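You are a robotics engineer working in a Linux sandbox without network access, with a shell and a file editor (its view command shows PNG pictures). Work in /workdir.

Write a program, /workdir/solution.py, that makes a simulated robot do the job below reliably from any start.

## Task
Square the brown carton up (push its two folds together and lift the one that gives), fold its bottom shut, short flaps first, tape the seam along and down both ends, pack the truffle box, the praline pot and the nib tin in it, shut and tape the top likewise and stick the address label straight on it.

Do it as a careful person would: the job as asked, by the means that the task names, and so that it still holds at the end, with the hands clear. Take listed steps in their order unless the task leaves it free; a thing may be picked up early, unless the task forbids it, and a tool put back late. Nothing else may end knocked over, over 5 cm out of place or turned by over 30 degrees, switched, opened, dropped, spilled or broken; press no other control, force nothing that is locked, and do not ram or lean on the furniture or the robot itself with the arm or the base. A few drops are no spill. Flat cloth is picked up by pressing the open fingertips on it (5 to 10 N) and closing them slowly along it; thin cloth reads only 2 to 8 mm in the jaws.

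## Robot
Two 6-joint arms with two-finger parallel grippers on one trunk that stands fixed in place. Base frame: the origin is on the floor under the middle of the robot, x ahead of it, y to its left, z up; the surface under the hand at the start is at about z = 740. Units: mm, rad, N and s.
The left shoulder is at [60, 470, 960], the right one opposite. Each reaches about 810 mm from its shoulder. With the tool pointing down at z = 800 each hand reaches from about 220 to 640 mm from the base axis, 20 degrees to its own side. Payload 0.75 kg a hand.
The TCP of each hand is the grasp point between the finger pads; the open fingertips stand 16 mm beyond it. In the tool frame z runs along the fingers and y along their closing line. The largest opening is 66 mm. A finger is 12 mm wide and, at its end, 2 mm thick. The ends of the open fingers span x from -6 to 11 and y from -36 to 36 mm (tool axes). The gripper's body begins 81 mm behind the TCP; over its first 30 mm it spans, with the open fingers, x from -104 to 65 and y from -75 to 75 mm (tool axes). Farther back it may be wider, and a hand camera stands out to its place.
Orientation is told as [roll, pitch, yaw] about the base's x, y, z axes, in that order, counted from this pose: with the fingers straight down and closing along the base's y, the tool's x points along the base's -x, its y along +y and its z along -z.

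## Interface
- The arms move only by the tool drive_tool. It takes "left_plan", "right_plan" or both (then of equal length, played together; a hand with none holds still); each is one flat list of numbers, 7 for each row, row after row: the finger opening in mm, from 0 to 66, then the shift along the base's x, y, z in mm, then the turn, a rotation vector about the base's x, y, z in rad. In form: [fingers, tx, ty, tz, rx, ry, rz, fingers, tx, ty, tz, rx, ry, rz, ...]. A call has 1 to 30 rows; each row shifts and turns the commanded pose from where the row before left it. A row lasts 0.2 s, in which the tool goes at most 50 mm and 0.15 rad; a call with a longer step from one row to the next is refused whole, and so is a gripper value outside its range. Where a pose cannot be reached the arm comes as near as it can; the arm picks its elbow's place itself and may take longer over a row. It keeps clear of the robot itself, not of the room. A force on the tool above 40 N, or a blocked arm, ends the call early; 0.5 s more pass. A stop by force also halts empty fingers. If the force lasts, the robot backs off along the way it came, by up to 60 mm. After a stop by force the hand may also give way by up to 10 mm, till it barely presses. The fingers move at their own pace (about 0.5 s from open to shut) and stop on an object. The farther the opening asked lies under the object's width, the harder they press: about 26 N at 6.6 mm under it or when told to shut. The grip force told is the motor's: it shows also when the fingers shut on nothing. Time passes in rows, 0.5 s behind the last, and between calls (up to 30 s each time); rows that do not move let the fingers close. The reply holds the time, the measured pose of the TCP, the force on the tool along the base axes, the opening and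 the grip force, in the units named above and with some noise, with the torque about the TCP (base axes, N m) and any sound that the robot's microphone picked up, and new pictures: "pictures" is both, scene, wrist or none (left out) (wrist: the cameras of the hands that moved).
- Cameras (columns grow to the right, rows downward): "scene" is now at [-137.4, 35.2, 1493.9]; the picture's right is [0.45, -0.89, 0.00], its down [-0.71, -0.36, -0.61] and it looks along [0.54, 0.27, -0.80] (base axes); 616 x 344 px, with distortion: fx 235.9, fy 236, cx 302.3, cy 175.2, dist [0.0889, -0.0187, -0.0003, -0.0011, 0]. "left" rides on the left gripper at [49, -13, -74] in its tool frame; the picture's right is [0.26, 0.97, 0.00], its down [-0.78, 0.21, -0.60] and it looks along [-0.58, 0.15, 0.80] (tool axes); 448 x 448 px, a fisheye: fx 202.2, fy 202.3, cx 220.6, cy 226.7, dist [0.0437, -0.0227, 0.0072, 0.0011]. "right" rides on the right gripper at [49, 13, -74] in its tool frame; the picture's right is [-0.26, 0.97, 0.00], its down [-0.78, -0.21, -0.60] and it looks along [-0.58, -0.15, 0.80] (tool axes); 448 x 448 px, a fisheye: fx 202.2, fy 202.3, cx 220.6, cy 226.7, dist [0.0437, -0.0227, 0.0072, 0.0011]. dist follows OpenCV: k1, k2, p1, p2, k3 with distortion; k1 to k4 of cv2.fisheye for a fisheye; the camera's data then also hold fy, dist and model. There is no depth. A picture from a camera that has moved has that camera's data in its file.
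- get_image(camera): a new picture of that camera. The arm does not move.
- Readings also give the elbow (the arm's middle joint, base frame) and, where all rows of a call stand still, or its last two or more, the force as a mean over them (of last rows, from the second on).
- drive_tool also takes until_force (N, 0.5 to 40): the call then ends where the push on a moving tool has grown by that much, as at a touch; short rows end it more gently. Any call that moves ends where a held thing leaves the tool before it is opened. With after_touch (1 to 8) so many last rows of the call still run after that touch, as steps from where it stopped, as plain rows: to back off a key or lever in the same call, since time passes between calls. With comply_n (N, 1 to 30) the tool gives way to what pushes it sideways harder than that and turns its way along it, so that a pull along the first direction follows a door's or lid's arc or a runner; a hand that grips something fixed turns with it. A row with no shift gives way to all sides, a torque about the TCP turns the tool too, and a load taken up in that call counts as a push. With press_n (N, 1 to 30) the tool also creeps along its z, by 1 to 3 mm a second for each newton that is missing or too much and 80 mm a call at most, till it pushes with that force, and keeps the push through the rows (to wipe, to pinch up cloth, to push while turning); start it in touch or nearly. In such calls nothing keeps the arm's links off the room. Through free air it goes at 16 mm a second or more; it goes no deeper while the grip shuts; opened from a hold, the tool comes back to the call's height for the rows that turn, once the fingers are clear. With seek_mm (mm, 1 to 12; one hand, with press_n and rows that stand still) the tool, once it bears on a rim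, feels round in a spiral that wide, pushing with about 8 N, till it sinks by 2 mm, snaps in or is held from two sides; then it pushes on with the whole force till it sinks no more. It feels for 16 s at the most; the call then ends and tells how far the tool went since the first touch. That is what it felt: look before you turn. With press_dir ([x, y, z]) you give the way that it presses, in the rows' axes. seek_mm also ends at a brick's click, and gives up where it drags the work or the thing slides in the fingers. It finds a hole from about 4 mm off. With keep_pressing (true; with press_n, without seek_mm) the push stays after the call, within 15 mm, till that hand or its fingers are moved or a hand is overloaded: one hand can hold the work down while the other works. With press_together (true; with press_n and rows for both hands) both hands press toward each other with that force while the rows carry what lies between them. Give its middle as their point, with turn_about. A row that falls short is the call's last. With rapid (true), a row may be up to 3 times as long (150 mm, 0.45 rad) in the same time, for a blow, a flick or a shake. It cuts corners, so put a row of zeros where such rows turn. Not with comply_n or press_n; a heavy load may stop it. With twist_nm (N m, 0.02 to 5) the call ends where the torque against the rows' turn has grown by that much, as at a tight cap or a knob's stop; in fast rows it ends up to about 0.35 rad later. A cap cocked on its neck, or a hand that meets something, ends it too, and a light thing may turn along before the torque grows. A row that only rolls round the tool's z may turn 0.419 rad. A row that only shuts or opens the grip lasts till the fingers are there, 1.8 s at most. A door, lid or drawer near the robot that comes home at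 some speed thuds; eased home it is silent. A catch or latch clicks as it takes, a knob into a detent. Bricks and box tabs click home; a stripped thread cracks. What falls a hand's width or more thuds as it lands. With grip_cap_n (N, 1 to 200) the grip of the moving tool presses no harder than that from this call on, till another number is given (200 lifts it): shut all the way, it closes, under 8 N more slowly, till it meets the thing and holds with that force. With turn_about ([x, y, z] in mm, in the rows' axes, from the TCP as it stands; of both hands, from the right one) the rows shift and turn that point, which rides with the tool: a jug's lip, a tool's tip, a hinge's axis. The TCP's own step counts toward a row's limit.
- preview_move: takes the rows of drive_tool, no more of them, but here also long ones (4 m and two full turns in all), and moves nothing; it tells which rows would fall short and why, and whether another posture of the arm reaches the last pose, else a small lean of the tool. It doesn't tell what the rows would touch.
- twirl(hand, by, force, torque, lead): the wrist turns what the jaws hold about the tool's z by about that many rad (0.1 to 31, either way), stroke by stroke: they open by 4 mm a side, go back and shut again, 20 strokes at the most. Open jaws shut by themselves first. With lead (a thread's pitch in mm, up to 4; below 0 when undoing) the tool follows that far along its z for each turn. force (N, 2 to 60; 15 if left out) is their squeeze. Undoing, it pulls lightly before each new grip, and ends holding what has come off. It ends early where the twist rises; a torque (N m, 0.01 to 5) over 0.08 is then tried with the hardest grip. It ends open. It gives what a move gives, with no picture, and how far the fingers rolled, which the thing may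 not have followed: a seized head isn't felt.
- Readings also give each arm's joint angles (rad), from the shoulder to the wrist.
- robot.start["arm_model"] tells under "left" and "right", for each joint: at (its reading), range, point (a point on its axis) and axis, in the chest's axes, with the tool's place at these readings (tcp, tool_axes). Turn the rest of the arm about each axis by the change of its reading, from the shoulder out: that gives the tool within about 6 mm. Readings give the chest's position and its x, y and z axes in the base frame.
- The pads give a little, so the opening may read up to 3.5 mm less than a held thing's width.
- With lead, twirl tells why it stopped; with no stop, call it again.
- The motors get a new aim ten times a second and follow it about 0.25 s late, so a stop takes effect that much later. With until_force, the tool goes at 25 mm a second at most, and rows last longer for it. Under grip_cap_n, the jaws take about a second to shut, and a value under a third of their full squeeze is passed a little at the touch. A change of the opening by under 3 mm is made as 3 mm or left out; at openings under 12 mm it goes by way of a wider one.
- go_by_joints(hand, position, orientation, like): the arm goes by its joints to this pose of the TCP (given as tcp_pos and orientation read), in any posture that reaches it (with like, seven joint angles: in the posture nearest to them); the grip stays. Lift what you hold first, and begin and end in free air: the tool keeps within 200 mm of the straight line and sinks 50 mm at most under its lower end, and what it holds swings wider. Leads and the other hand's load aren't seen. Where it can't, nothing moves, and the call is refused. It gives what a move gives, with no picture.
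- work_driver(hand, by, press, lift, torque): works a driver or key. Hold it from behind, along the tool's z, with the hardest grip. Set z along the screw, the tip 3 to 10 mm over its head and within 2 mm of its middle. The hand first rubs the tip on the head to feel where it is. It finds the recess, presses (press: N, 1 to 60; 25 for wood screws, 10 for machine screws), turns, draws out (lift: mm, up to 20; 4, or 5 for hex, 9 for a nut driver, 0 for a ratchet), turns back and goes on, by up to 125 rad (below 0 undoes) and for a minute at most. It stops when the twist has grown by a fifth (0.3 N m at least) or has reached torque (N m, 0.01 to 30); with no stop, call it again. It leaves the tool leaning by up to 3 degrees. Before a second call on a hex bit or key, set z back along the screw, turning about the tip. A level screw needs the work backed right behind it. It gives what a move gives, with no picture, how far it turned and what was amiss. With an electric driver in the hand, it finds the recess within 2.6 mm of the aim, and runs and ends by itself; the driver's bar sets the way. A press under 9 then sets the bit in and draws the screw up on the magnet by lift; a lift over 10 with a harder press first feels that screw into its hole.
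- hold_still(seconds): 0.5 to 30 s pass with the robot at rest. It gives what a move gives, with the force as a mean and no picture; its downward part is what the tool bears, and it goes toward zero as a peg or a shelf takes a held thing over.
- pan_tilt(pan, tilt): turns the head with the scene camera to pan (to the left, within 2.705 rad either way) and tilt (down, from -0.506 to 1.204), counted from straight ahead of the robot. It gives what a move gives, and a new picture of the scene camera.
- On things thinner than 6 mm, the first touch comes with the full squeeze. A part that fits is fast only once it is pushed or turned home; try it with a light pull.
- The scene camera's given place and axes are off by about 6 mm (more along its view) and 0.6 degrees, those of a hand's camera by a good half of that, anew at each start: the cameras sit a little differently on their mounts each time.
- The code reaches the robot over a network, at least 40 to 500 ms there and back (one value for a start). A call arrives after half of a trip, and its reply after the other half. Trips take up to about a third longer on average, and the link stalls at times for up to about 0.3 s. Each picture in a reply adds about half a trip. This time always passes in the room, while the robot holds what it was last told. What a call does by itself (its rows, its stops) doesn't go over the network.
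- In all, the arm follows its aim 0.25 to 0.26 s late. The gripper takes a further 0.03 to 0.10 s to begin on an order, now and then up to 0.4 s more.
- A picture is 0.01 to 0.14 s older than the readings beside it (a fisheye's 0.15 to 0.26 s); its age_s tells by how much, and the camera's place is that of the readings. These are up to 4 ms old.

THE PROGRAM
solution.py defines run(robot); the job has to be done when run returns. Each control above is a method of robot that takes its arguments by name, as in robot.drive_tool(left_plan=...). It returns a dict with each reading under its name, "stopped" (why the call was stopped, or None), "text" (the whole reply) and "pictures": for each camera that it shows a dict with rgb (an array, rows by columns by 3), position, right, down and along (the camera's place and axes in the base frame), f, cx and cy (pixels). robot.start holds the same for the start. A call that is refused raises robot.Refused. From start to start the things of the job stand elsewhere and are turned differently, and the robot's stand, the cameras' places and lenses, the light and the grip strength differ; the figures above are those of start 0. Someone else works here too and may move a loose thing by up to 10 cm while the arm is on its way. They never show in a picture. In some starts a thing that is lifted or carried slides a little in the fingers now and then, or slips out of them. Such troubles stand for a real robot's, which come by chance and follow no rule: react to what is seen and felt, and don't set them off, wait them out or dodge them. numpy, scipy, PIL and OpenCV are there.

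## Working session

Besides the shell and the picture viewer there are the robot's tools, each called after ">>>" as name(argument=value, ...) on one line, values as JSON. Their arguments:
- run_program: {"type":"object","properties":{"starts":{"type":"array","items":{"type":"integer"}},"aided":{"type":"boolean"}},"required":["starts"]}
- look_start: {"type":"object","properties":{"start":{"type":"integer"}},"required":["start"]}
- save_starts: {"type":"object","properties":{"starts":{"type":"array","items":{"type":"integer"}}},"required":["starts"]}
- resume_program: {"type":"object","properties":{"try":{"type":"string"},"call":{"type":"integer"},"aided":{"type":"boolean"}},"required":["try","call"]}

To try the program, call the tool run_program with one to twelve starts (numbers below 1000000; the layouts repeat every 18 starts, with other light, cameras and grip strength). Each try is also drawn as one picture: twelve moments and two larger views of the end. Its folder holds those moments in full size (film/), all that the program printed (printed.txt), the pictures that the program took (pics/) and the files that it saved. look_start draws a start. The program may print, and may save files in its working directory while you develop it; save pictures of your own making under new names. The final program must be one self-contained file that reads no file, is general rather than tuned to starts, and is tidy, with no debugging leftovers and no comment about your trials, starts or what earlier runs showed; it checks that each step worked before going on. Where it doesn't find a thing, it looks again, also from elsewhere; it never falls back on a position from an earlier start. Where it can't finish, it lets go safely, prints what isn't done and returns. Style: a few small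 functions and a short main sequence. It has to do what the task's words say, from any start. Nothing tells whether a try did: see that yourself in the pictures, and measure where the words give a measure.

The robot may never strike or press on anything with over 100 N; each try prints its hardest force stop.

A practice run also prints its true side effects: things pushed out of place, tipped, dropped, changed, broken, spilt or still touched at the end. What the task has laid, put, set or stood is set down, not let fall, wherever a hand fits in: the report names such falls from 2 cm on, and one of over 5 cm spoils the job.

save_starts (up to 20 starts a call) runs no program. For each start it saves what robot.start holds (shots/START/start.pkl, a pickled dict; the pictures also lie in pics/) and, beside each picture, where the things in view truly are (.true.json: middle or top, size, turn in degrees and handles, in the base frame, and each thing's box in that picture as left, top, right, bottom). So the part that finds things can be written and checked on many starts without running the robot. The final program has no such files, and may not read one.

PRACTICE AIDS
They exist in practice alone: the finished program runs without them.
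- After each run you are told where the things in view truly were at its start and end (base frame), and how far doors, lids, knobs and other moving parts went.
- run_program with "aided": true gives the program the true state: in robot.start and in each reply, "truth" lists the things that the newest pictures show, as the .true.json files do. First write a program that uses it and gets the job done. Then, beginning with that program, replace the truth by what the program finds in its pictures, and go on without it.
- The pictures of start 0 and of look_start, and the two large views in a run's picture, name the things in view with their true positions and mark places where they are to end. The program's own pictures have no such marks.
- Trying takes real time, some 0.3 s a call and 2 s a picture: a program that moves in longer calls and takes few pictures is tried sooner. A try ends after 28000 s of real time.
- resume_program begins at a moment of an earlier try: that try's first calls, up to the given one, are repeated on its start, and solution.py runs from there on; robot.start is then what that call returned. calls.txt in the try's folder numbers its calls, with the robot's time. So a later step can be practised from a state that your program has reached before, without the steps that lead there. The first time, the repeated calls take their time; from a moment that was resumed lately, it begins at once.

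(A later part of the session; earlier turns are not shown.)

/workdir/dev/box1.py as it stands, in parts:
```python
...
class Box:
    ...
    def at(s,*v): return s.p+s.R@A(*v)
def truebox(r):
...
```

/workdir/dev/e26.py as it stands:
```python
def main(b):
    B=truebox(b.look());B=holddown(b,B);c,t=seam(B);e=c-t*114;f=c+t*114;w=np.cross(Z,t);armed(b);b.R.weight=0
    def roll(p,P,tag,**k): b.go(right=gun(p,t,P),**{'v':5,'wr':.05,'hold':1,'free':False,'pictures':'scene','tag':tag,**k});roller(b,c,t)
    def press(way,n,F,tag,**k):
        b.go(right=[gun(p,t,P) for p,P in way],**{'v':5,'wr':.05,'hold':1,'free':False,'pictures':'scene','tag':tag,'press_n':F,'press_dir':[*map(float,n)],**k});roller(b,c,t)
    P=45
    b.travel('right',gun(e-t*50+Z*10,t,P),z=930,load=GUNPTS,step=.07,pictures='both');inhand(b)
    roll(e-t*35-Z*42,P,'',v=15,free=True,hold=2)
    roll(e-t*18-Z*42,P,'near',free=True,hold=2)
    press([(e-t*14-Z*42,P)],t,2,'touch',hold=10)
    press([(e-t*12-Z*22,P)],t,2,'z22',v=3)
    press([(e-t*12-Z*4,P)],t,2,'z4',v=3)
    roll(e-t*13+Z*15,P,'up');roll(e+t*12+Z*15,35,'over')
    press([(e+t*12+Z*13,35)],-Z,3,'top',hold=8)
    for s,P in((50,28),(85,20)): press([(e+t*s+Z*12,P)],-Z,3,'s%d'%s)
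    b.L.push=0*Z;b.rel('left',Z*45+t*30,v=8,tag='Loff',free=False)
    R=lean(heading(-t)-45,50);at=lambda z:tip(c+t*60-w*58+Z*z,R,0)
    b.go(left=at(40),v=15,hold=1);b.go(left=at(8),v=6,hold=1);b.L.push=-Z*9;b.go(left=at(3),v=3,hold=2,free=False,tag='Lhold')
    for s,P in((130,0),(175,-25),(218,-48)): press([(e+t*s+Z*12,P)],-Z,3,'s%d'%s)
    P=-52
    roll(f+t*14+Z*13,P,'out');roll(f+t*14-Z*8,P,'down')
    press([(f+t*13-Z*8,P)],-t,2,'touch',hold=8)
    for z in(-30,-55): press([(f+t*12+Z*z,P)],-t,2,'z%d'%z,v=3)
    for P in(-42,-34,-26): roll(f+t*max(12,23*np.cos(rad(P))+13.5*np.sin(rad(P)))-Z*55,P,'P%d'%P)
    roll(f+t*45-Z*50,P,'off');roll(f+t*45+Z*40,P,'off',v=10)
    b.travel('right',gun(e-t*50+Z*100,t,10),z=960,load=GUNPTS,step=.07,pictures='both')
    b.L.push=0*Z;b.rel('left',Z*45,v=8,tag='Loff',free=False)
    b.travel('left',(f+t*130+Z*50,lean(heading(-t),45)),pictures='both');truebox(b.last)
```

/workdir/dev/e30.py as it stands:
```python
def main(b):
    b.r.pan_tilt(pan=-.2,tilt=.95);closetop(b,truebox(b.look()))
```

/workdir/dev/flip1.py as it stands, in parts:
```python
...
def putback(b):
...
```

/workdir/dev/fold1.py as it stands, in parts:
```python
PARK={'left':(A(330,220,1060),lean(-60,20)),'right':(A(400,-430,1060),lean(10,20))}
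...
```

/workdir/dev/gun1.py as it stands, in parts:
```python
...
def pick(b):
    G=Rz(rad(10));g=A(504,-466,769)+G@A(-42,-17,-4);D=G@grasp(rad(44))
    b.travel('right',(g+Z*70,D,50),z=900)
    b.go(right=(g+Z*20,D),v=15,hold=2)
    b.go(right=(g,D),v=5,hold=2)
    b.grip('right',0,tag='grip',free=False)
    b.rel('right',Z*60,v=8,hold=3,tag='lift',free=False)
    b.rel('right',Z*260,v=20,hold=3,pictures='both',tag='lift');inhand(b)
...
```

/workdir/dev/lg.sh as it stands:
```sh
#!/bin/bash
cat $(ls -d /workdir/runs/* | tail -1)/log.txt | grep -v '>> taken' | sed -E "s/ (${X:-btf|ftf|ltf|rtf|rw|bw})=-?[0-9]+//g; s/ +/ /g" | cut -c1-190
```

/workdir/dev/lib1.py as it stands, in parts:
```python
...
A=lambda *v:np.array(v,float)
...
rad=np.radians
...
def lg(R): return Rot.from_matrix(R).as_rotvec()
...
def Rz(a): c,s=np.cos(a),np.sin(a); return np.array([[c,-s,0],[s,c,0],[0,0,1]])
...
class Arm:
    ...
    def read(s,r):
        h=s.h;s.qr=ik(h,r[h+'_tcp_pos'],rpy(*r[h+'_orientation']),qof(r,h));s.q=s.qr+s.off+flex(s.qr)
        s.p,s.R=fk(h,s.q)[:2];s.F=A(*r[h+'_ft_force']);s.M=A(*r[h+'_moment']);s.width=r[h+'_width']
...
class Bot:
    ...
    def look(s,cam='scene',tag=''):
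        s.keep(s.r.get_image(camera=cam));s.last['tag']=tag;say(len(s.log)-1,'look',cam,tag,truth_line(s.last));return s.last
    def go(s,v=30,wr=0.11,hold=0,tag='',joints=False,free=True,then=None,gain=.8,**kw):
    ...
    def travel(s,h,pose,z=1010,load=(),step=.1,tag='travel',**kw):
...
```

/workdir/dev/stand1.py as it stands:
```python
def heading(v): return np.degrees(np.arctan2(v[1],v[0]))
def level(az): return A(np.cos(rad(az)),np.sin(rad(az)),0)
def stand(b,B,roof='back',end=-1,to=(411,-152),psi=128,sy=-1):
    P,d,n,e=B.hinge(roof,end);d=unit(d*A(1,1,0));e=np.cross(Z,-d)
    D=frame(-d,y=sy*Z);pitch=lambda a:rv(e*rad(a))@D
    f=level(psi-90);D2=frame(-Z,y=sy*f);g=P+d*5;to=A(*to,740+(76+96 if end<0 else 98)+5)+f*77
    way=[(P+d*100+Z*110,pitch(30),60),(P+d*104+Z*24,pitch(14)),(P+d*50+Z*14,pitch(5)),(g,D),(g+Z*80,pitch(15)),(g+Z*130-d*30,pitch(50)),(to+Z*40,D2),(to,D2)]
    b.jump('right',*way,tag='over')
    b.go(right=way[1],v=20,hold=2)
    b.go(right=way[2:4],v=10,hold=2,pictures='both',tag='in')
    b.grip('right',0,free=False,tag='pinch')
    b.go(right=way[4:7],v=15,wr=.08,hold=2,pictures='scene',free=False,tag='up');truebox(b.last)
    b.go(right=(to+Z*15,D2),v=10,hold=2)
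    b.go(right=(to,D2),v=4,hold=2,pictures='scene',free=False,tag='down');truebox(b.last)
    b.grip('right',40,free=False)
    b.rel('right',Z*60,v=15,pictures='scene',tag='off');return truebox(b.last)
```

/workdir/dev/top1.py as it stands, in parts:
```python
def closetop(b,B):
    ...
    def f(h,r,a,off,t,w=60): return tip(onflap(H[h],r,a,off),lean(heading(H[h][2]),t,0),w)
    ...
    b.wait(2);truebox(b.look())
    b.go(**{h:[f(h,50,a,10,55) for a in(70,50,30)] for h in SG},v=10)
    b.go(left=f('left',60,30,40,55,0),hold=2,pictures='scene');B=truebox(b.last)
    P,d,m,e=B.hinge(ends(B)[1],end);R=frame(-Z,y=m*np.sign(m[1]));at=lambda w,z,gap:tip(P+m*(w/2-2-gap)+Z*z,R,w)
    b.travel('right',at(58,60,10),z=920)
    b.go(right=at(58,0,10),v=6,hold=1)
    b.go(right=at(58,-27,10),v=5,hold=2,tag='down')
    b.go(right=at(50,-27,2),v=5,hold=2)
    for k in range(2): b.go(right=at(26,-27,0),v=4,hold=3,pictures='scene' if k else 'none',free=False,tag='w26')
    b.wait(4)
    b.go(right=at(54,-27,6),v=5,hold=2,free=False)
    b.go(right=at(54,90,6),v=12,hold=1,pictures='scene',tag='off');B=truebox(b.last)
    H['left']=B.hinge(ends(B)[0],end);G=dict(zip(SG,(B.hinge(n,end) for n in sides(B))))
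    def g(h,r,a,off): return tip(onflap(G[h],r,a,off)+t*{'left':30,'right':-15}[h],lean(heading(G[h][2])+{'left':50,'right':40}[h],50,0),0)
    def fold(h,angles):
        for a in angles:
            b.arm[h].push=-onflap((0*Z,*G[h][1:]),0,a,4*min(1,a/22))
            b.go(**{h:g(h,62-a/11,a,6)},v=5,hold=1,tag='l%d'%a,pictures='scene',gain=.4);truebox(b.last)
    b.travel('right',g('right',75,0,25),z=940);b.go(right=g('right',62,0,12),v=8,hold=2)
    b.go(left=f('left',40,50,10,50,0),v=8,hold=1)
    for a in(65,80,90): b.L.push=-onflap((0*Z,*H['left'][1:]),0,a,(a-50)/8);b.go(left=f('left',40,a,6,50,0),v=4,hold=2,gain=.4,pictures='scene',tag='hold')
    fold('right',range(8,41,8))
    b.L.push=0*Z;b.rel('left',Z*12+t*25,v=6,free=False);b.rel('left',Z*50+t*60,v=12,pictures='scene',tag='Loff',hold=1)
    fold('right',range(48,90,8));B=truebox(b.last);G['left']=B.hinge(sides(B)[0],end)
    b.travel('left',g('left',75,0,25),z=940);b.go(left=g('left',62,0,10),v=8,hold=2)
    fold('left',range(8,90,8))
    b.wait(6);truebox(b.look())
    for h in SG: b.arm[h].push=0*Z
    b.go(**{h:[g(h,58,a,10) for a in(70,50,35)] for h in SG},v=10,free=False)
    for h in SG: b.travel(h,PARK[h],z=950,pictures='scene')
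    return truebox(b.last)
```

```bash
cd /workdir; X='bbf|fbf|lbf|lw|rbf' dev/lg.sh | grep -v ' travel ' | sed -E "s/c \[.*th/th/" | awk '/^ box/{printf "%s",$0;next}{printf "\n%s",$0}' | sed -E 's/ th 90 n[0-9]+ e[0-9.]+//' | cut -c1-210 | tail -100
```

```text
1 look scene  box [ 390. -162. 790.] a [-0.59 0.81 -0. ]
2 t686 L [ 329 223 1069] e[0.4 0.4 0.1] 0.3d F[ 1 -2 2] w60.1 | 
3 t687 R [ 344 -151 991] e[-0.8 0.6 2.8] 0.5d F[4 3 0] w60.1 | 
9 t702 L [308 -47 899] e[ 0.5 0.8 -1.7] 0.6d F[-2 5 3] w60.1 R [ 472 -275 904] e[ 0. -0.1 2.9] 0.4d F[ 7 0 -2] w60.1 | 
10 s10 t703 L [317 -64 901] e[-1.1 -1. -0.6] 0.3d F[-4 6 3] w60.1 R [ 464 -266 899] e[ 2.9 -5.5 -2.1] 0.7d F[11 -1 -3] w60.1 | rtf=5
11 s30 t705 L [325 -80 897] e[-4.9 -1.3 0.4] 0.3d F[-6 10 2] w60.1 R [ 454 -251 898] e[ 4.4 -6.7 1.1] 0.9d F[11 -3 -2] w60.1 | ltf=17 rtf=22
12 s50 t706 L [338 -92 887] e[-0.4 -1.2 3.1] 0.5d F[-6 9 5] w60.1 R [ 443 -236 887] e[ 2.8 -3.1 3.3] 0.5d F[ 2 -6 3] w60.3 | ltf=36 rtf=44
13 s70 t708 L [ 344 -100 875] e[ 1.4 -3.1 7.9] 0.9d F[-3 6 7] w60.1 R [ 436 -223 870] e[-0.3 3. 2.2] 0.5d F[ 3 -3 5] w59.8 | ltf=55 rtf=70
14 s92 t709 L [349 -97 851] e[5.7 0.7 1.4] 0.9d F[-1 4 7] w60.1 R [ 429 -215 848] e[-6.7 10.9 -1.9] 1.2d F[1 1 7] w60.1 | ltf=88 rtf=96
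16 look scene ltf=89 rtf=97 box [ 389. -162. 790.] a [-0.59 0.81 -0. ]
17 t714 L [326 -71 884] e[ 0.6 2.7 -7.8] 1.1d F[ 4 -8 -4] w60.1 R [ 450 -248 886] e[-3.4 1.4 -5.7] 1.0d F[-5 0 1] w60.1 | 
18 t715 L [312 -56 913] e[-1.3 0.9 -1.9] 0.3d F[ 4 -7 -5] w0.0 | ltf=49 rtf=54 box [ 389. -161. 790.] a [-0.59 0.81 0. ]
21 t725 R [ 445 -237 851] e[0.1 1.7 1.2] 0.6d F[-1 1 5] w57.2 | 
22 down t727 R [ 446 -239 825] e[ 1.8 -0.9 2. ] 0.4d F[1 1 6] w56.9 | 
23 t728 R [ 444 -237 824] e[ 1.5 -1.7 0.9] 0.3d F[4 2 4] w50.2 | 
 >> stopped in row 6 (right hand): the held thing left the tool; the commanded pose is now the measured one
24 w26 t730 R [ 446 -241 823] e[-2. 2.9 -0.3] 0.2d F[2 2 3] w26.0 | ltf=49 rtf=141
25 w26 t732 R [ 447 -240 823] e[-1.2 3.2 -0.1] 0.4d F[-2 -1 -1] w26.3 | ltf=49 rtf=140
27 t738 R [ 447 -236 826] e[3.7 0.5 2.7] 0.5d F[ 5 2 -2] w54.3 | 
28 off t740 R [ 448 -235 948] e[4.7 2.1 7.7] 1.0d F[ 1 0 -4] w54.1 | ltf=49 rtf=83 box [ 386. -156. 790.] a [-0.59 0.81 0. ]
31 t749 R [ 321 -234 909] e[ 0.1 -0.9 -0.8] 0.2d F[-3 -2 1] w0.0 | 
32 t751 L [326 -74 869] e[-1.2 1.7 -8.5] 0.8d F[-3 7 2] w0.0 | 
33 hold t753 L [334 -81 863] e[ 0.7 1.8 -3.9] 0.9d F[-2 8 4] w0.0 | ltf=58 rtf=83
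34 hold t755 L [336 -85 854] e[ 0.7 1.7 -3.1] 0.6d F[-4 8 7] w0.0 | ltf=80 rtf=83
35 hold t756 L [338 -87 850] e[ 1.1 0.5 -0.2] 0.3d F[-2 6 9] w0.0 | ltf=89 rtf=83
36 l8 t758 R [ 334 -225 910] e[ 1.1 -0.6 0.4] 0.7d F[-7 -4 2] w0.0 | btf=7 ltf=90 rtf=83 box [ 388. -157. 790.] a [-0.6 0.8 -0. ]
37 l16 t759 R [ 341 -220 909] e[ 1.4 -0.4 0.4] 0.7d F[-6 -4 1] w0.0 | btf=7 ltf=89 rtf=83 box [ 397. -155. 790.] a [-0.65 0.76 0. ]
38 l24 t760 R [ 347 -217 906] e[ 1.4 -2.1 0.1] 0.9d F[-6 -4 2] w0.0 | btf=7 ltf=89 rtf=83 box [ 404. -153. 790.] a [-0.69 0.72 -0. ]
39 l32 t761 R [ 352 -213 900] e[-0.1 -2.1 -1.6] 0.5d F[-6 -5 2] w0.0 | btf=7 ltf=87 rtf=83 box [ 413. -151. 790.] a [-0.73 0.68 -0. ]
40 l40 t762 R [ 357 -209 894] e[-0.2 -2.2 -3.2] 0.6d F[-7 -6 2] w0.0 | btf=8 ltf=84 rtf=83 box [ 420. -148. 790.] a [-0.77 0.64 -0. ]
41 t764 L [322 -71 863] e[-0.2 -3.4 0.5] 0.4d F[ 4 -8 -5] w0.0 | 
42 Loff t766 L [288 -24 916] e[ 1. -4.4 3.6] 0.6d F[ 2 -7 -5] w0.0 | btf=3 ltf=51 rtf=83
43 l48 t767 R [ 362 -204 889] e[-0.4 -0.5 -2.7] 0.4d F[-5 -3 2] w0.0 | btf=3 ltf=51 rtf=83 box [ 427. -138. 790.] a [-0.77 0.64 0. ]
44 l56 t768 R [ 366 -200 882] e[-0.2 0.2 -2.9] 0.3d F[-5 -3 2] w0.0 | btf=3 ltf=51 rtf=83 box [ 430. -134. 790.] a [-0.77 0.64 0. ]
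45 l64 t770 R [ 367 -198 876] e[-2. -0.4 -2.1] 0.8d F[-6 -3 2] w0.0 | btf=3 ltf=51 rtf=83 box [ 432. -132. 790.] a [-0.77 0.64 0. ]
46 l72 t771 R [ 369 -197 868] e[-2.6 -1.3 -2.8] 0.8d F[-4 -5 3] w0.0 | btf=3 ltf=51 rtf=83 box [ 433. -130. 790.] a [-0.77 0.64 0. ]
47 l80 t772 R [ 372 -196 861] e[-1.3 -0.7 -3.1] 1.1d F[-5 -4 2] w0.0 | ltf=51 rtf=83 box [ 436. -127. 790.] a [-0.77 0.64 0. ]
48 l88 t773 R [ 372 -194 854] e[-1.6 0.8 -2.3] 1.1d F[-4 -4 2] w0.0 | ltf=51 rtf=83 box [ 437. -126. 790.] a [-0.77 0.64 0. ] box [ 437. -126. 790.] a [-0.77 0.64 0. ] th 90 n11 e1.3
52 t785 L [472 -22 911] e[0. 0.3 0.9] 0.3d F[ 1 -1 2] w0.0 | 
53 l8 t786 L [459 -35 910] e[-5.6 -3.2 0.3] 0.7d F[-3 5 2] w0.0 | ftf=3 ltf=51 rtf=83 box [ 438. -125. 790.] a [-0.77 0.63 -0. ]
54 l16 t788 L [459 -36 908] e[-0. 1.8 -0.2] 0.4d F[-5 10 2] w0.0 | ftf=4 ltf=51 rtf=83 box [ 438. -125. 790.] a [-0.77 0.63 -0. ]
55 l24 t789 L [461 -38 905] e[ 6.8 6. -0.1] 0.8d F[-1 12 4] w0.0 | ftf=4 ltf=51 rtf=83 box [ 439. -125. 790.] a [-0.77 0.64 0. ]
56 l32 t790 L [462 -39 902] e[12.8 10.5 0.8] 1.5d F[-1 14 4] w0.0 | ftf=4 ltf=51 rtf=83 box [ 438. -126. 790.] a [-0.77 0.63 0. ]
57 l40 t791 L [464 -41 897] e[18.9 14.3 0.5] 2.3d F[ 1 13 5] w0.0 | ftf=4 ltf=51 rtf=83 box [ 439. -126. 790.] a [-0.77 0.64 0. ]
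58 l48 t792 L [466 -43 891] e[24.3 17. -0.3] 2.9d F[ 1 15 5] w0.0 | ftf=4 ltf=51 rtf=83 box [ 439. -127. 790.] a [-0.77 0.64 0. ]
59 l56 t794 L [467 -44 885] e[29. 19. -0.2] 3.4d F[ 1 19 8] w0.0 | ftf=4 ltf=51 rtf=83 box [ 438. -127. 790.] a [-0.77 0.64 -0. ]
 >> stopped in row 3 (left hand): the arm was blocked; the commanded pose is now the measured one
60 l64 t795 L [468 -48 884] e[31.9 18.4 6.1] 4.0d F[ 6 -7 -1] w0.0 | ftf=4 ltf=51 rtf=83 box [ 439. -130. 790.] a [-0.77 0.63 -0. ]
Traceback (most recent call last):
 File "solution.py", line 179, in run
 try: main(b)
 ~~~~^^^
 File "solution.py", line 310, in main
 b.r.pan_tilt(pan=-.2,tilt=.95);closetop(b,truebox(b.look()))
 ~~~~~~~~^^^^^^^^^^^^^^^^^^^^^
 File "solution.py", line 303, in closetop
 fold('left',range(8,90,8))
 ~~~~^^^^^^^^^^^^^^^^^^^^^^
 File "solution.py", line 295, in fold
 b.go(**{h:g(h,62-a/11,a,6)},v=5,hold=1,tag='l%d'%a,pictures='scene',gain=.4);truebox(b.last)
 ~~~~^^^^^^^^^^^^^^^^^^^^^^^^^^^^^^^^^^^^^^^^^^^^^^^^^^^^^^^^^^^^^^^^^^^^^^^^
TypeError: 'NoneType' object is not callable
```

```bash
cd /workdir
python3 - <<'E'
s=open('/workdir/dev/top1.py').read()
s=s.replace("t*{'left':30,'right':-15}[h]","t*45").replace("at(26,-27,0)","at(22,-27,0)")
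s=s.replace("""pictures='scene',tag='hold')\n""","""pictures='scene',tag='hold')
    b.L.push=-Z*12;b.go(left=f('left',36,94,5,50,0),v=3,hold=2,free=False,pictures='scene',tag='press')\n""")
s=s.replace("""    fold('right',range(48,90,8));B""","""    fold('right',range(48,90,8));b.R.push=-Z*11;b.go(right=g('right',54,90,4),hold=2,free=False,pictures='scene');B""")
open('/workdir/dev/top1.py','w').write(s)
E
cat dev/box1.py dev/stand1.py dev/fold1.py dev/top1.py dev/e30.py | dev/mk.sh; python3 dev/dry.py 053 104
```

```text
ok
```

>>> resume_program(try="053_start0", call=286, aided=true)

```text
start 0: the program ran to its end; ended at 825 s after 74 calls; force stops 0; side effects: none; picture: runs/055_start0/film.png
truly, at the start (base frame, mm): truffle box middle [578.0, 88.0, 757.0], turned 3.0 degrees; brown carton inside top [438.0, -55.0, 818.0], turned -90.0 degrees; praline pot middle [405.0, 134.0, 773.0], turned 6.0 degrees; nib tin middle [380.0, 346.0, 776.0], turned 5.0 degrees; address label middle [615.0, 200.0, 815.0], turned -90.0 degrees; brown carton left bottom flap middle [398.0, -20.0, 748.0], turned to 0.0 degrees (shut 90.0, open 0.0); brown carton front bottom flap middle [394.0, -55.0, 742.0], turned to 0.0 degrees (shut 90.0, open 0.0); brown carton back bottom flap middle [394.0, -205.0, 751.0], turned to 0.0 degrees (shut 90.0, open 0.0); brown carton left wall middle [480.0, -20.0, 748.0], turned to 2.0 degrees (shut 90.0, open 0.0); brown carton back wall middle [480.0, -205.0, 751.0], turned to 178.0 degrees (shut 90.0, open 0.0); brown carton left top flap middle [562.0, -20.0, 748.0], turned to 0.0 degrees (shut 90.0, open 0.0); brown carton front top flap middle [566.0, -55.0, 742.0], turned to 0.0 degrees (shut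 90.0, open 0.0)
truly, at the end (base frame, mm): brown carton middle [451.0, -111.0, 790.0], turned -54.0 degrees; truffle box middle [401.0, -174.0, 763.0], turned 37.0 degrees; praline pot middle [397.0, -114.0, 780.0], turned 9.0 degrees; address label middle [615.0, 200.0, 815.0], turned -90.0 degrees; brown carton right top flap middle [432.0, -216.0, 836.0], turned to 87.5 degrees (shut 90.0, open 0.0); brown carton back top flap middle [352.0, -184.0, 861.0], turned to 53.3 degrees (shut 90.0, open 0.0); red tape gun middle [504.0, -457.0, 769.0], turned 9.0 degrees; brown carton right wall middle [454.0, -247.0, 790.0], turned to 89.5 degrees (shut 90.0, open 0.0); brown carton back wall middle [327.0, -201.0, 790.0], turned to 90.5 degrees (shut 90.0, open 0.0); brown carton front top flap middle [427.0, -128.0, 862.0], turned to 50.7 degrees (shut 90.0, open 0.0); brown carton right bottom flap middle [432.0, -216.0, 745.0], turned to 89.7 degrees (shut 90.0, open 0.0); brown carton left top flap middle [347.0, -96.0, 836.0], turned to 87.3 degrees (shut 90.0, open 0.0); brown carton left wall middle [324.0, -65.0, 790.0], turned to 89.5 degrees (shut 90.0, open 0.0); label feeder middle [641.0, 200.0, 777.0], turned -90.0 degrees
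truly, parts that move: brown carton left bottom flap turns from 90 (shut) to 0 (open) degrees: 0 at the start, 0 to 89.9 on the way, 89.7 at the end; brown carton front bottom flap turns from 90 (shut) to 0 (open) degrees: 0 at the start, 0 to 90.2 on the way, 90 at the end; brown carton back bottom flap turns from 90 (shut) to 0 (open) degrees: 0 at the start, 0 to 90.2 on the way, 90 at the end; brown carton left wall turns from 90 (shut) to 0 (open) degrees: 2 at the start, 2 to 89.5 on the way, 89.5 at the end; brown carton back wall turns from 90 (shut) to 0 (open) degrees: 178 at the start, 90.5 to 178 on the way, 90.5 at the end; brown carton left top flap turns from 90 (shut) to 0 (open) degrees: 0 at the start, -1.4 to 99.7 on the way, 87.3 at the end; brown carton front top flap turns from 90 (shut) to 0 (open) degrees: 0 at the start, 0 to 90.3 on the way, 50.7 at the end; brown carton back top flap turns from 90 (shut) to 0 (open) degrees: 0.7 at the start, 0.7 to 90.3 on the way, 53.3 at the end
```

```bash
cd /workdir; cat > dev/lb.sh <<'E'
#!/bin/bash
X=${X:-'bbf|fbf|lbf|lw|rbf'} /workdir/dev/lg.sh | grep -v ' travel ' | sed -E "s/c \[.*th/th/" | awk '/^ box/{printf "%s",$0;next}{printf "\n%s",$0}' | sed -E 's/ th 90 n[0-9]+ e[0-9.]+//g; s/ w0.0//; s/ -?0\. *\]/]/g' | cut -c1-180
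E
chmod +x dev/lb.sh; dev/lb.sh | tail -n +16
```

```text
23 t728 R [ 443 -238 821] e[ 0.4 -2.6 -2.4] 0.2d F[6 2 3] w50.4 | 
24 w26 t730 R [ 446 -242 822] e[-3.7 3.2 -1.4] 0.6d F[-6 -2 0] w22.4 | ltf=48 rtf=147
25 w26 t731 R [ 446 -242 822] e[-3.5 3.3 -1.4] 0.6d F[-6 -2 0] w22.4 | ltf=48 rtf=147
27 t737 R [ 443 -237 821] e[-0.8 0.3 -2.1] 0.4d F[4 3 0] w54.6 | 
28 off t740 R [ 443 -236 941] e[-1. 0.5 1. ] 0.4d F[ 2 1 -3] w54.3 | ltf=48 rtf=88 box [ 386. -155. 790.] a [-0.59 0.81]
31 t749 R [ 285 -183 910] e[ 0.8 0.6 -0.4] 0.3d F[-4 -2 2] | 
32 t751 L [327 -72 875] e[ 0.2 2.3 -2.8] 0.5d F[-3 7 2] | 
33 hold t753 L [333 -79 863] e[ 0.2 2.7 -3.9] 0.5d F[-3 7 5] | ltf=57 rtf=88
34 hold t755 L [336 -84 855] e[ 0.6 1.3 -2.3] 0.3d F[-4 8 7] | ltf=78 rtf=88
35 hold t756 L [337 -87 851] e[ 0.8 -0.2 0.7] 0.5d F[-2 4 7] | ltf=87 rtf=88
36 press t758 L [337 -84 846] e[ 2.7 -0.4 -1. ] 1.4d F[ 3 -6 10] | ltf=100 rtf=88
37 l8 t759 R [ 296 -177 909] e[-0.1 -1.4 -0.4] 0.4d F[-6 -4 1] | btf=6 ltf=100 rtf=88 box [ 387. -158. 790.] a [-0.59 0.81]
38 l16 t760 R [ 303 -172 908] e[ 0.1 -1.5] 0.4d F[-7 -7 2] | btf=14 ltf=100 rtf=88 box [ 387. -158. 790.] a [-0.59 0.81]
39 l24 t761 R [ 310 -166 905] e[ 0.6 -0.9 -0.1] 0.6d F[-8 -6 4] | btf=22 ltf=100 rtf=88 box [ 387. -158. 790.] a [-0.59 0.81]
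40 l32 t762 R [ 317 -161 901] e[ 1. -0.2 -0.3] 0.3d F[-7 -6 4] | btf=30 ltf=100 rtf=88 box [ 387. -158. 790.] a [-0.59 0.81]
41 l40 t764 R [ 323 -157 896] e[ 1.5 -0.2 -0.4] 0.4d F[-6 -5 5] | btf=40 ltf=100 rtf=88 box [ 387. -158. 790.] a [-0.59 0.81]
42 t765 L [320 -68 861] e[ 0. -4.2 2.2] 0.3d F[ 4 -7 -5] | 
43 Loff t768 L [286 -17 914] e[ 1.3 -2.1 5. ] 0.6d F[ 3 -7 -4] | btf=38 ltf=85 rtf=88
44 l48 t769 R [ 328 -153 892] e[2.4 0.8 1.1] 0.5d F[-6 -4 8] | btf=46 ltf=86 rtf=88 box [ 389. -156. 790.] a [-0.58 0.81]
45 l56 t770 R [ 332 -151 887] e[2. 0.3 1.8] 0.5d F[-4 -3 9] | btf=54 ltf=87 rtf=88 box [ 389. -156. 790.] a [-0.58 0.81]
46 l64 t771 R [ 335 -148 880] e[1.6 0.3 1.6] 0.5d F[-2 -2 9] | btf=63 ltf=88 rtf=88 box [ 389. -156. 790.] a [-0.58 0.81]
47 l72 t772 R [ 336 -147 871] e[ 0.7 0. -0.3] 0.6d F[-1 0 8] | btf=74 ltf=88 rtf=89 box [ 389. -156. 790.] a [-0.58 0.81]
48 l80 t774 R [ 338 -146 863] e[ 0.4 -0.1 -1.2] 0.3d F[-2 0 7] | btf=84 ltf=89 rtf=89 box [ 389. -156. 790.] a [-0.58 0.81]
49 l88 t775 R [ 337 -143 857] e[-0.7 1.7 0.7] 0.7d F[ 0 0 10] | btf=90 ltf=90 rtf=90 box [ 389. -156. 790.] a [-0.58 0.81]
50 t776 R [ 338 -143 856] e[-0.4 1.7 4.1] 1.6d F[ 0 -1 22] | btf=90 ltf=90 rtf=90 box [ 389. -156. 790.] a [-0.58 0.81]
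54 t788 L [435 -56 913] e[ 1.3 -0. 2.3] 0.4d F[ 1 -1 3] | 
55 l8 t790 L [424 -64 909] e[ 0.3 -0. -1.1] 0.7d F[13 -9 0] | btf=90 ftf=5 ltf=90 rtf=90 box [ 389. -156. 790.] a [-0.58 0.81]
56 l16 t791 L [418 -68 908] e[ 0.8 0.8 -0.4] 0.4d F[14 -6 -1] | btf=90 ftf=12 ltf=90 rtf=90 box [ 389. -156. 790.] a [-0.58 0.81]
57 l24 t792 L [411 -72 906] e[0.2 0.9 0.3] 0.4d F[13 -4 0] | btf=90 ftf=19 ltf=90 rtf=90 box [ 389. -156. 790.] a [-0.58 0.81]
58 l32 t793 L [405 -76 903] e[0.7 1.4 1.6] 0.2d F[9 0 2] | btf=90 ftf=26 ltf=90 rtf=90 box [ 389. -156. 790.] a [-0.58 0.81]
59 l40 t794 L [397 -81 898] e[-1.6 -0. 1.5] 1.0d F[2 3 6] | btf=90 ftf=36 ltf=90 rtf=90 box [ 389. -156. 790.] a [-0.58 0.81]
60 l48 t796 L [390 -87 891] e[-3.9 -2. -0.8] 0.9d F[3 2 7] | btf=90 ftf=48 ltf=90 rtf=90 box [ 389. -156. 790.] a [-0.58 0.81]
61 l56 t797 L [385 -90 883] e[-5. -2.4 -2. ] 1.1d F[1 3 8] | btf=90 ftf=58 ltf=90 rtf=90 box [ 389. -156. 790.] a [-0.58 0.81]
62 l64 t798 L [383 -92 878] e[-4.1 -2.1 -0.8] 1.2d F[2 1 8] | btf=90 ftf=65 ltf=90 rtf=90 box [ 389. -156. 790.] a [-0.58 0.81]
63 l72 t799 L [380 -94 871] e[-4.3 -2. -0.2] 0.9d F[ 2 -1 7] | btf=90 ftf=72 ltf=90 rtf=90 box [ 389. -156. 790.] a [-0.58 0.81]
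64 l80 t800 L [378 -95 863] e[-4.5 -2.1 -0.8] 0.9d F[ 0 -2 7] | btf=90 ftf=81 ltf=90 rtf=90 box [ 389. -156. 790.] a [-0.58 0.81]
65 l88 t802 L [391 -88 856] e[ 9.2 5.2 -0.3] 1.0d F[1 0 9] | btf=90 ftf=87 ltf=90 rtf=90 box [ 389. -156. 790.] a [-0.58 0.81]
67 look scene btf=90 ftf=90 ltf=90 rtf=90 box [ 389. -156. 790.] a [-0.58 0.81]
68 t810 L [410 -75 896] e[ 4.7 2. -5.4] 1.5d F[ 0 -1 -4] R [ 312 -162 903] e[-2.2 0.3 1.8] 0.2d F[ 4 2 -3] w0.0 |  box [ 389. -156. 790.] a [-0.58 0.81]
```

```bash
cd /workdir; tail -1 runs/055*/calls.txt
python3 - <<'E'
s=open('/workdir/dev/e26.py').read()
s=s.replace("def main(b):\n    B=truebox(b.look());B=holddown","def tape(b,B):\n    B=holddown").replace(";b.R.weight=0","").replace(",t,2,'",",t,4,'").replace(",-t,2,'",",-t,3,'")
open('/workdir/dev/tape1.py','w').write(s)
s=open('/workdir/dev/gun1.py').read()
s=s.replace("G=Rz(rad(10));g=A(504,-466,769)+G@A(-42,-17,-4)","t=b.T.get('red tape gun',{'yaw':10,'centre':(504,-466,769)});G=Rz(rad(t['yaw']));g=A(*t['centre'])+G@A(-42,-17,-4)")
open('/workdir/dev/gun1.py','w').write(s)
E
cat > dev/e31.py <<'E'
def main(b):
    B=truebox(b.look());pick(b);tape(b,B);putback(b);b.travel('right',PARK['right'],z=900,pictures='scene')
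E
cat dev/box1.py dev/stand1.py dev/fold1.py dev/gun1.py dev/tape1.py dev/flip1.py dev/e31.py | dev/mk.sh; python3 dev/dry.py 055 74
```

```text
360 824.5 s drive_toolTraceback (most recent call last):
  File "/workdir/dev/dry.py", line 17, in <module>
    f=Fake();f.b=S.Bot(f);S.LOG=sys.stdout if os.environ.get('V') else open(os.devnull,'w')
  File "/workdir/dev/dry.py", line 7, in __init__
    s.start=pickle.load(open(sorted(glob.glob('/workdir/runs/'+(sys.argv[1] if len(sys.argv)>1 else '012')+'*'))[-1]+'/log.pkl','rb'))[int(sys.argv[2]) if len(sys.argv)>2 else 0];s.cur=dict(s.start);s.cur['stopped']=None;s.cur['text']=''
            ~~~~~~~~~~~~~~~~~~~~~~~~~~~~~~~~~~~~~~~~~~~~~~~~~~~~~~~~~~~~~~~~~~~~~~~~~~~~~~~~~~~~~~~~~~~~~~~~~~~~~~~~~~~~~~~~~~~~~~~~~~^^^^^^^^^^^^^^^^^^^^^^^^^^^^^^^^^^^^^^^^^^^^
IndexError: list index out of range
```

```bash
cd /workdir; python3 dev/dry.py 055 -1
```

```text
ok
```

>>> resume_program(try="055_start0", call=360, aided=true)

```text
start 0: the program ran to its end; ended at 995 s after 64 calls; force stops 0; side effects: none; picture: runs/056_start0/film.png
truly, at the start (base frame, mm): truffle box middle [578.0, 88.0, 757.0], turned 3.0 degrees; brown carton inside top [438.0, -55.0, 818.0], turned -90.0 degrees; praline pot middle [405.0, 134.0, 773.0], turned 6.0 degrees; nib tin middle [380.0, 346.0, 776.0], turned 5.0 degrees; address label middle [615.0, 200.0, 815.0], turned -90.0 degrees; brown carton left bottom flap middle [398.0, -20.0, 748.0], turned to 0.0 degrees (shut 90.0, open 0.0); brown carton front bottom flap middle [394.0, -55.0, 742.0], turned to 0.0 degrees (shut 90.0, open 0.0); brown carton back bottom flap middle [394.0, -205.0, 751.0], turned to 0.0 degrees (shut 90.0, open 0.0); brown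 carton left wall middle [480.0, -20.0, 748.0], turned to 2.0 degrees (shut 90.0, open 0.0); brown carton back wall middle [480.0, -205.0, 751.0], turned to 178.0 degrees (shut 90.0, open 0.0); brown carton left top flap middle [562.0, -20.0, 748.0], turned to 0.0 degrees (shut 90.0, open 0.0); brown carton front top flap middle [566.0, -55.0, 742.0], turned to 0.0 degrees (shut 90.0, open 0.0)
truly, at the end (base frame, mm): brown carton middle [451.0, -111.0, 790.0], turned -54.0 degrees; address label middle [615.0, 200.0, 815.0], turned -90.0 degrees; brown carton left wall middle [324.0, -65.0, 790.0], turned to 89.5 degrees (shut 90.0, open 0.0); brown carton left top flap middle [346.0, -96.0, 834.0], turned to 89.9 degrees (shut 90.0, open 0.0); brown carton back top flap middle [358.0, -179.0, 838.0], turned to 90.2 degrees (shut 90.0, open 0.0); brown carton front top flap middle [420.0, -133.0, 838.0], turned to 90.3 degrees (shut 90.0, open 0.0); brown carton back wall middle [327.0, -201.0, 790.0], turned to 90.5 degrees (shut 90.0, open 0.0); brown carton right top flap middle [432.0, -216.0, 834.0], turned to 90.0 degrees (shut 90.0, open 0.0); red tape gun middle [508.0, -465.0, 769.0], turned 10.0 degrees; brown carton right wall middle [454.0, -247.0, 790.0], turned to 89.5 degrees (shut 90.0, open 0.0)
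truly, parts that move: brown carton left bottom flap turns from 90 (shut) to 0 (open) degrees: 0 at the start, 0 to 89.9 on the way, 89.7 at the end; brown carton front bottom flap turns from 90 (shut) to 0 (open) degrees: 0 at the start, 0 to 90 on the way, 90 at the end; brown carton back bottom flap turns from 90 (shut) to 0 (open) degrees: 0 at the start, 0 to 90.2 on the way, 90 at the end; brown carton left wall turns from 90 (shut) to 0 (open) degrees: 2 at the start, 2 to 89.5 on the way, 89.5 at the end; brown carton back wall turns from 90 (shut) to 0 (open) degrees: 178 at the start, 90.5 to 178 on the way, 90.5 at the end; brown carton left top flap turns from 90 (shut) to 0 (open) degrees: 0 at the start, -1.4 to 99.7 on the way, 89.9 at the end; brown carton front top flap turns from 90 (shut) to 0 (open) degrees: 0 at the start, 0 to 90.3 on the way, 90.3 at the end; brown carton back top flap turns from 90 (shut) to 0 (open) degrees: 0.7 at the start, 0.7 to 90.3 on the way, 90.2 at the end
```

```bash
cd /workdir; X='bbf|fbf|lbf|lw|rbf|ltf|rtf' dev/lb.sh | awk '/^ phi/{printf "%s",$0;next}{printf "\n%s",$0}' | cut -c1-200; S=300 N=4 W=70 C='[390,-160,820]' python3 dev/show.py - scene
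```

```text
1 look scene btf=53 ftf=51 box [ 389. -156. 790.] a [-0.58 0.81]
5 t835 R [ 465 -482 783] e[ 0.3 -1.2 -1.7] 0.2d F[-4 -1 3] w50.4 | 
6 t837 R [ 465 -481 765] e[-0.3 -0.3 -0.4] 0.5d F[-3 -1 3] w50.4 | 
7 grip t838 R [ 465 -481 765] e[ 0.1 -0.4 -0.4] 0.6d F[-4 -1 2] w21.6 | 
8 lift t841 R [ 462 -480 821] e[-2.8 0.5 -3.8] 1.2d F[ 2 -1 -11] w21.6 | 
9 lift t845 R [ 464 -479 1086] e[-0.9 0.9 1.4] 1.0d F[ 2 -1 -8] w21.6 | btf=53 ftf=51
 gun c in tool [ 27.83 -24.92 30.91] expect [ 26.36 -12.5 35.23] gam 52.9 yaw 0.0 M [-0.09 0.09 -0.03]
12 t852 L [ 378 -140 890] e[ 0.9 -0.4 4. ] 0.2d F[ 0 -2 3] w65.5 | 
13 t854 L [ 377 -138 872] e[-0.4 1.6 -0.7] 0.2d F[-3 4 6] w65.8 | 
14 t855 L [ 377 -137 857] e[-0.5 2.9 -3. ] 0.8d F[-1 2 10] w65.8 | 
15 t856 L [ 376 -136 854] e[-0.9 3.2 0.4] 1.1d F[-1 4 17] w65.5 | 
16 hold t857 L [ 376 -136 854] e[-0.9 3. 0.4] 1.1d F[-1 4 17] w65.5 | btf=90 ftf=90 box [ 389. -156. 790.] a [-0.58 0.81]
 gun c in tool [ 26.43 -13.08 36.46] expect [ 26.36 -12.5 35.23] gam 53.1 yaw 0.8 M [-0.04 -0.05 0.09]
20 t873 R [ 569 -407 902] e[ 1.1 -0.5 0.1] 1.0d F[ 0 -1 -1] w21.6 | btf=90 ftf=90 phi 45 s,z [-149.8 -43.2] lat -1.6 M 0.07
21 near t875 R [ 558 -393 898] e[ 0.2 -0.6 -3.6] 0.8d F[10 -3 -8] w21.6 | btf=90 ftf=90 phi 45 s,z [-132.1 -47.3] lat 0.4 M 0.06
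22 touch t878 R [ 550 -386 903] e[-5.3 2.8 1.3] 1.1d F[11 -6 -8] w21.6 | btf=90 ftf=90 phi 43 s,z [-126. -46.8] lat -2.2 M 0.41
23 z22 t880 R [ 548 -384 925] e[-6. 3.7 3. ] 2.2d F[10 -5 -9] w21.8 | btf=90 ftf=90 phi 42 s,z [-125.8 -29.2] lat -0.6 M 0.62
 >> heard: rip
24 z4 t882 R [ 547 -381 944] e[-7.4 6. 4.5] 3.2d F[11 -4 -8] w21.8 | btf=90 ftf=90 phi 39 s,z [-127.2 -15.6] lat -3.7 M 0.70
25 up t884 R [ 540 -366 963] e[-15.3 21.9 4.1] 0.4d F[ 1 0 -8] w21.8 | btf=90 ftf=90 phi 43 s,z [-101.9 12.6] lat 0.1 M 0.18
26 over t886 R [ 513 -329 989] e[-15.5 22.2 3.7] 0.4d F[10 -1 -5] w21.8 | btf=90 ftf=90 phi 32 s,z [-79.7 11.9] lat 0.9 M -0.07
27 top t889 R [ 512 -328 984] e[-16.4 23.5 1.6] 0.7d F[0 0 1] w21.6 | btf=90 ftf=90 phi 34 s,z [-73.7 12. ] lat -1.4 M -0.23
 >> heard: rip, rip
28 s50 t892 R [ 482 -284 987] e[-14.2 22.2 -10.7] 2.9d F[7 0 2] w22.4 | btf=90 ftf=90 phi 33 s,z [-25.2 11.6] lat -3.2 M -0.83
 >> heard: rip, rip
29 s85 t895 R [ 449 -240 1002] e[-14.7 20.6 -11. ] 3.0d F[4 0 2] w22.6 | btf=90 ftf=90 phi 26 s,z [11.2 10.7] lat -2.1 M -0.74
30 Loff t897 L [ 360 -115 894] e[ 0.1 0.5 -4.2] 0.1d F[ 5 -10 -4] w65.5 | 
31 t900 L [405 -57 887] e[ 1.1 4. -3.4] 0.5d F[-7 7 0] | 
32 t902 L [404 -62 859] e[ 0.5 -0.4 0.5] 0.3d F[ 2 -2 2] | 
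33 Lhold t903 L [406 -58 854] e[2.1 3.3 1.1] 3.0d F[-3 4 18] | 
 >> heard: rip, rip
34 s130 t908 R [ 390 -154 1032] e[-12.6 19.9 -5.3] 2.9d F[-2 -4 4] w22.9 | btf=90 ftf=90 phi 5 s,z [52. 11.1] lat 2.0 M -0.47
 >> heard: rip
35 s175 t914 R [ 319 -54 1028] e[-9.6 17.2 -8.1] 4.8d F[-1 -7 1] w21.6 | btf=90 ftf=90 phi -29 s,z [67.3 10.6] lat -0.5 M 0.16
 >> heard: rip, rip
36 s218 t920 R [249 39 985] e[-14.1 19.1 -19.4] 4.6d F[ 0 -11 -3] w21.6 | btf=90 ftf=90 phi -52 s,z [118.8 4.1] lat 4.9 M -0.23
37 out t922 R [230 65 976] e[-13.3 17.3 -21.9] 4.5d F[ 0 -10 -4] w21.6 | btf=90 ftf=90 phi -56 s,z [143. 2.6] lat 7.0 M -0.41
38 down t924 R [230 66 953] e[-13.6 18. -23.1] 4.7d F[ 0 -7 -3] w21.6 | btf=90 ftf=90 phi -57 s,z [140.9 -16.8] lat 5.4 M -0.19
39 touch t926 R [238 49 946] e[ -6.3 1.5 -30.6] 4.6d F[-2 16 -6] w21.8 | btf=90 ftf=90 phi -56 s,z [124.7 -27.9] lat 5.0 M -0.41
 >> heard: snap, rip
40 z-30 t929 R [238 42 919] e[ -6.5 -4.3 -35.7] 4.3d F[-3 14 -7] w22.1 | btf=90 ftf=90 phi -53 s,z [125.3 -61.1] lat 5.1 M -0.59
 >> heard: rip
41 z-55 t932 R [242 38 903] e[ -2.7 -7.9 -26.4] 3.7d F[-2 4 -4] w22.6 | btf=90 ftf=90 phi -50 s,z [125.3 -81.6] lat 4.6 M -0.76
42 P-42 t934 R [255 20 928] e[ -5.7 -4.2 -21. ] 4.0d F[-3 15 -4] w22.9 | btf=90 ftf=90 phi -40 s,z [132.2 -76.6] lat 6.4 M -0.32
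43 P-34 t936 R [263 5 945] e[-10.8 0.4 -15.5] 3.7d F[-5 16 -1] w22.9 | btf=90 ftf=90 phi -30 s,z [144.1 -72.1] lat 8.6 M -0.46
44 P-26 t938 R [274 -9 958] e[-13.5 4.2 -11.1] 4.0d F[-5 13 3] w22.9 | btf=90 ftf=90 phi -21 s,z [152.7 -67.4] lat 8.0 M -0.49
45 off t940 R [275 0 953] e[ 6. -11.6 -20.7] 3.1d F[-2 -6 -2] w22.9 | btf=90 ftf=90 phi -23 s,z [152.3 -70.1] lat 4.8 M -0.33
 >> heard: snap
46 off t942 R [ 281 -7 1038] e[ 11.9 -18.5 -25.8] 3.9d F[ 1 5 -7] w22.6 | btf=90 ftf=90 phi -25 s,z [139.1 15.1] lat 1.7 M -0.19
50 Loff t954 L [402 -60 892] e[-1.8 0.9 -5.9] 0.5d F[ 1 -2 -5] |  box [ 389. -156. 790.] a [-0.58 0.81]
57 t979 R [ 467 -497 794] e[ 0.8 -5. -3.2] 1.2d F[-3 1 0] w21.6 | btf=90 ftf=90
 gun c in tool [ 31.43 -22.29 32.68] expect [ 26.36 -12.5 35.23] gam 53.5 yaw 0.4 M [-0.16 0.43 0.02]
58 t981 R [ 465 -492 774] e[-0.7 0.3 -1. ] 0.7d F[-2 1 1] w21.6 | 
59 down t982 R [ 466 -492 765] e[ 0.5 -0.3 -0.1] 0.2d F[-3 0 1] w21.6 | 
60 t984 R [ 466 -493 762] e[-0.2 -0.9 -2.5] 0.7d F[-2 0 2] w49.7 | 
61 off t986 R [ 465 -493 845] e[-0.6 -0.5 0.2] 1.0d F[ 2 -2 -7] w49.7 | btf=90 ftf=90
{'name': 'red tape gun', 'centre': [508.0, -465.0, 769.0], 'size': [307.0, 125.0, 58.0], 'yaw': 10.0, 'tilt': 0, 'foot_top_z': [740.0, 798.0], 'handles': [[419.0, -498.0, 769.0]]}
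```

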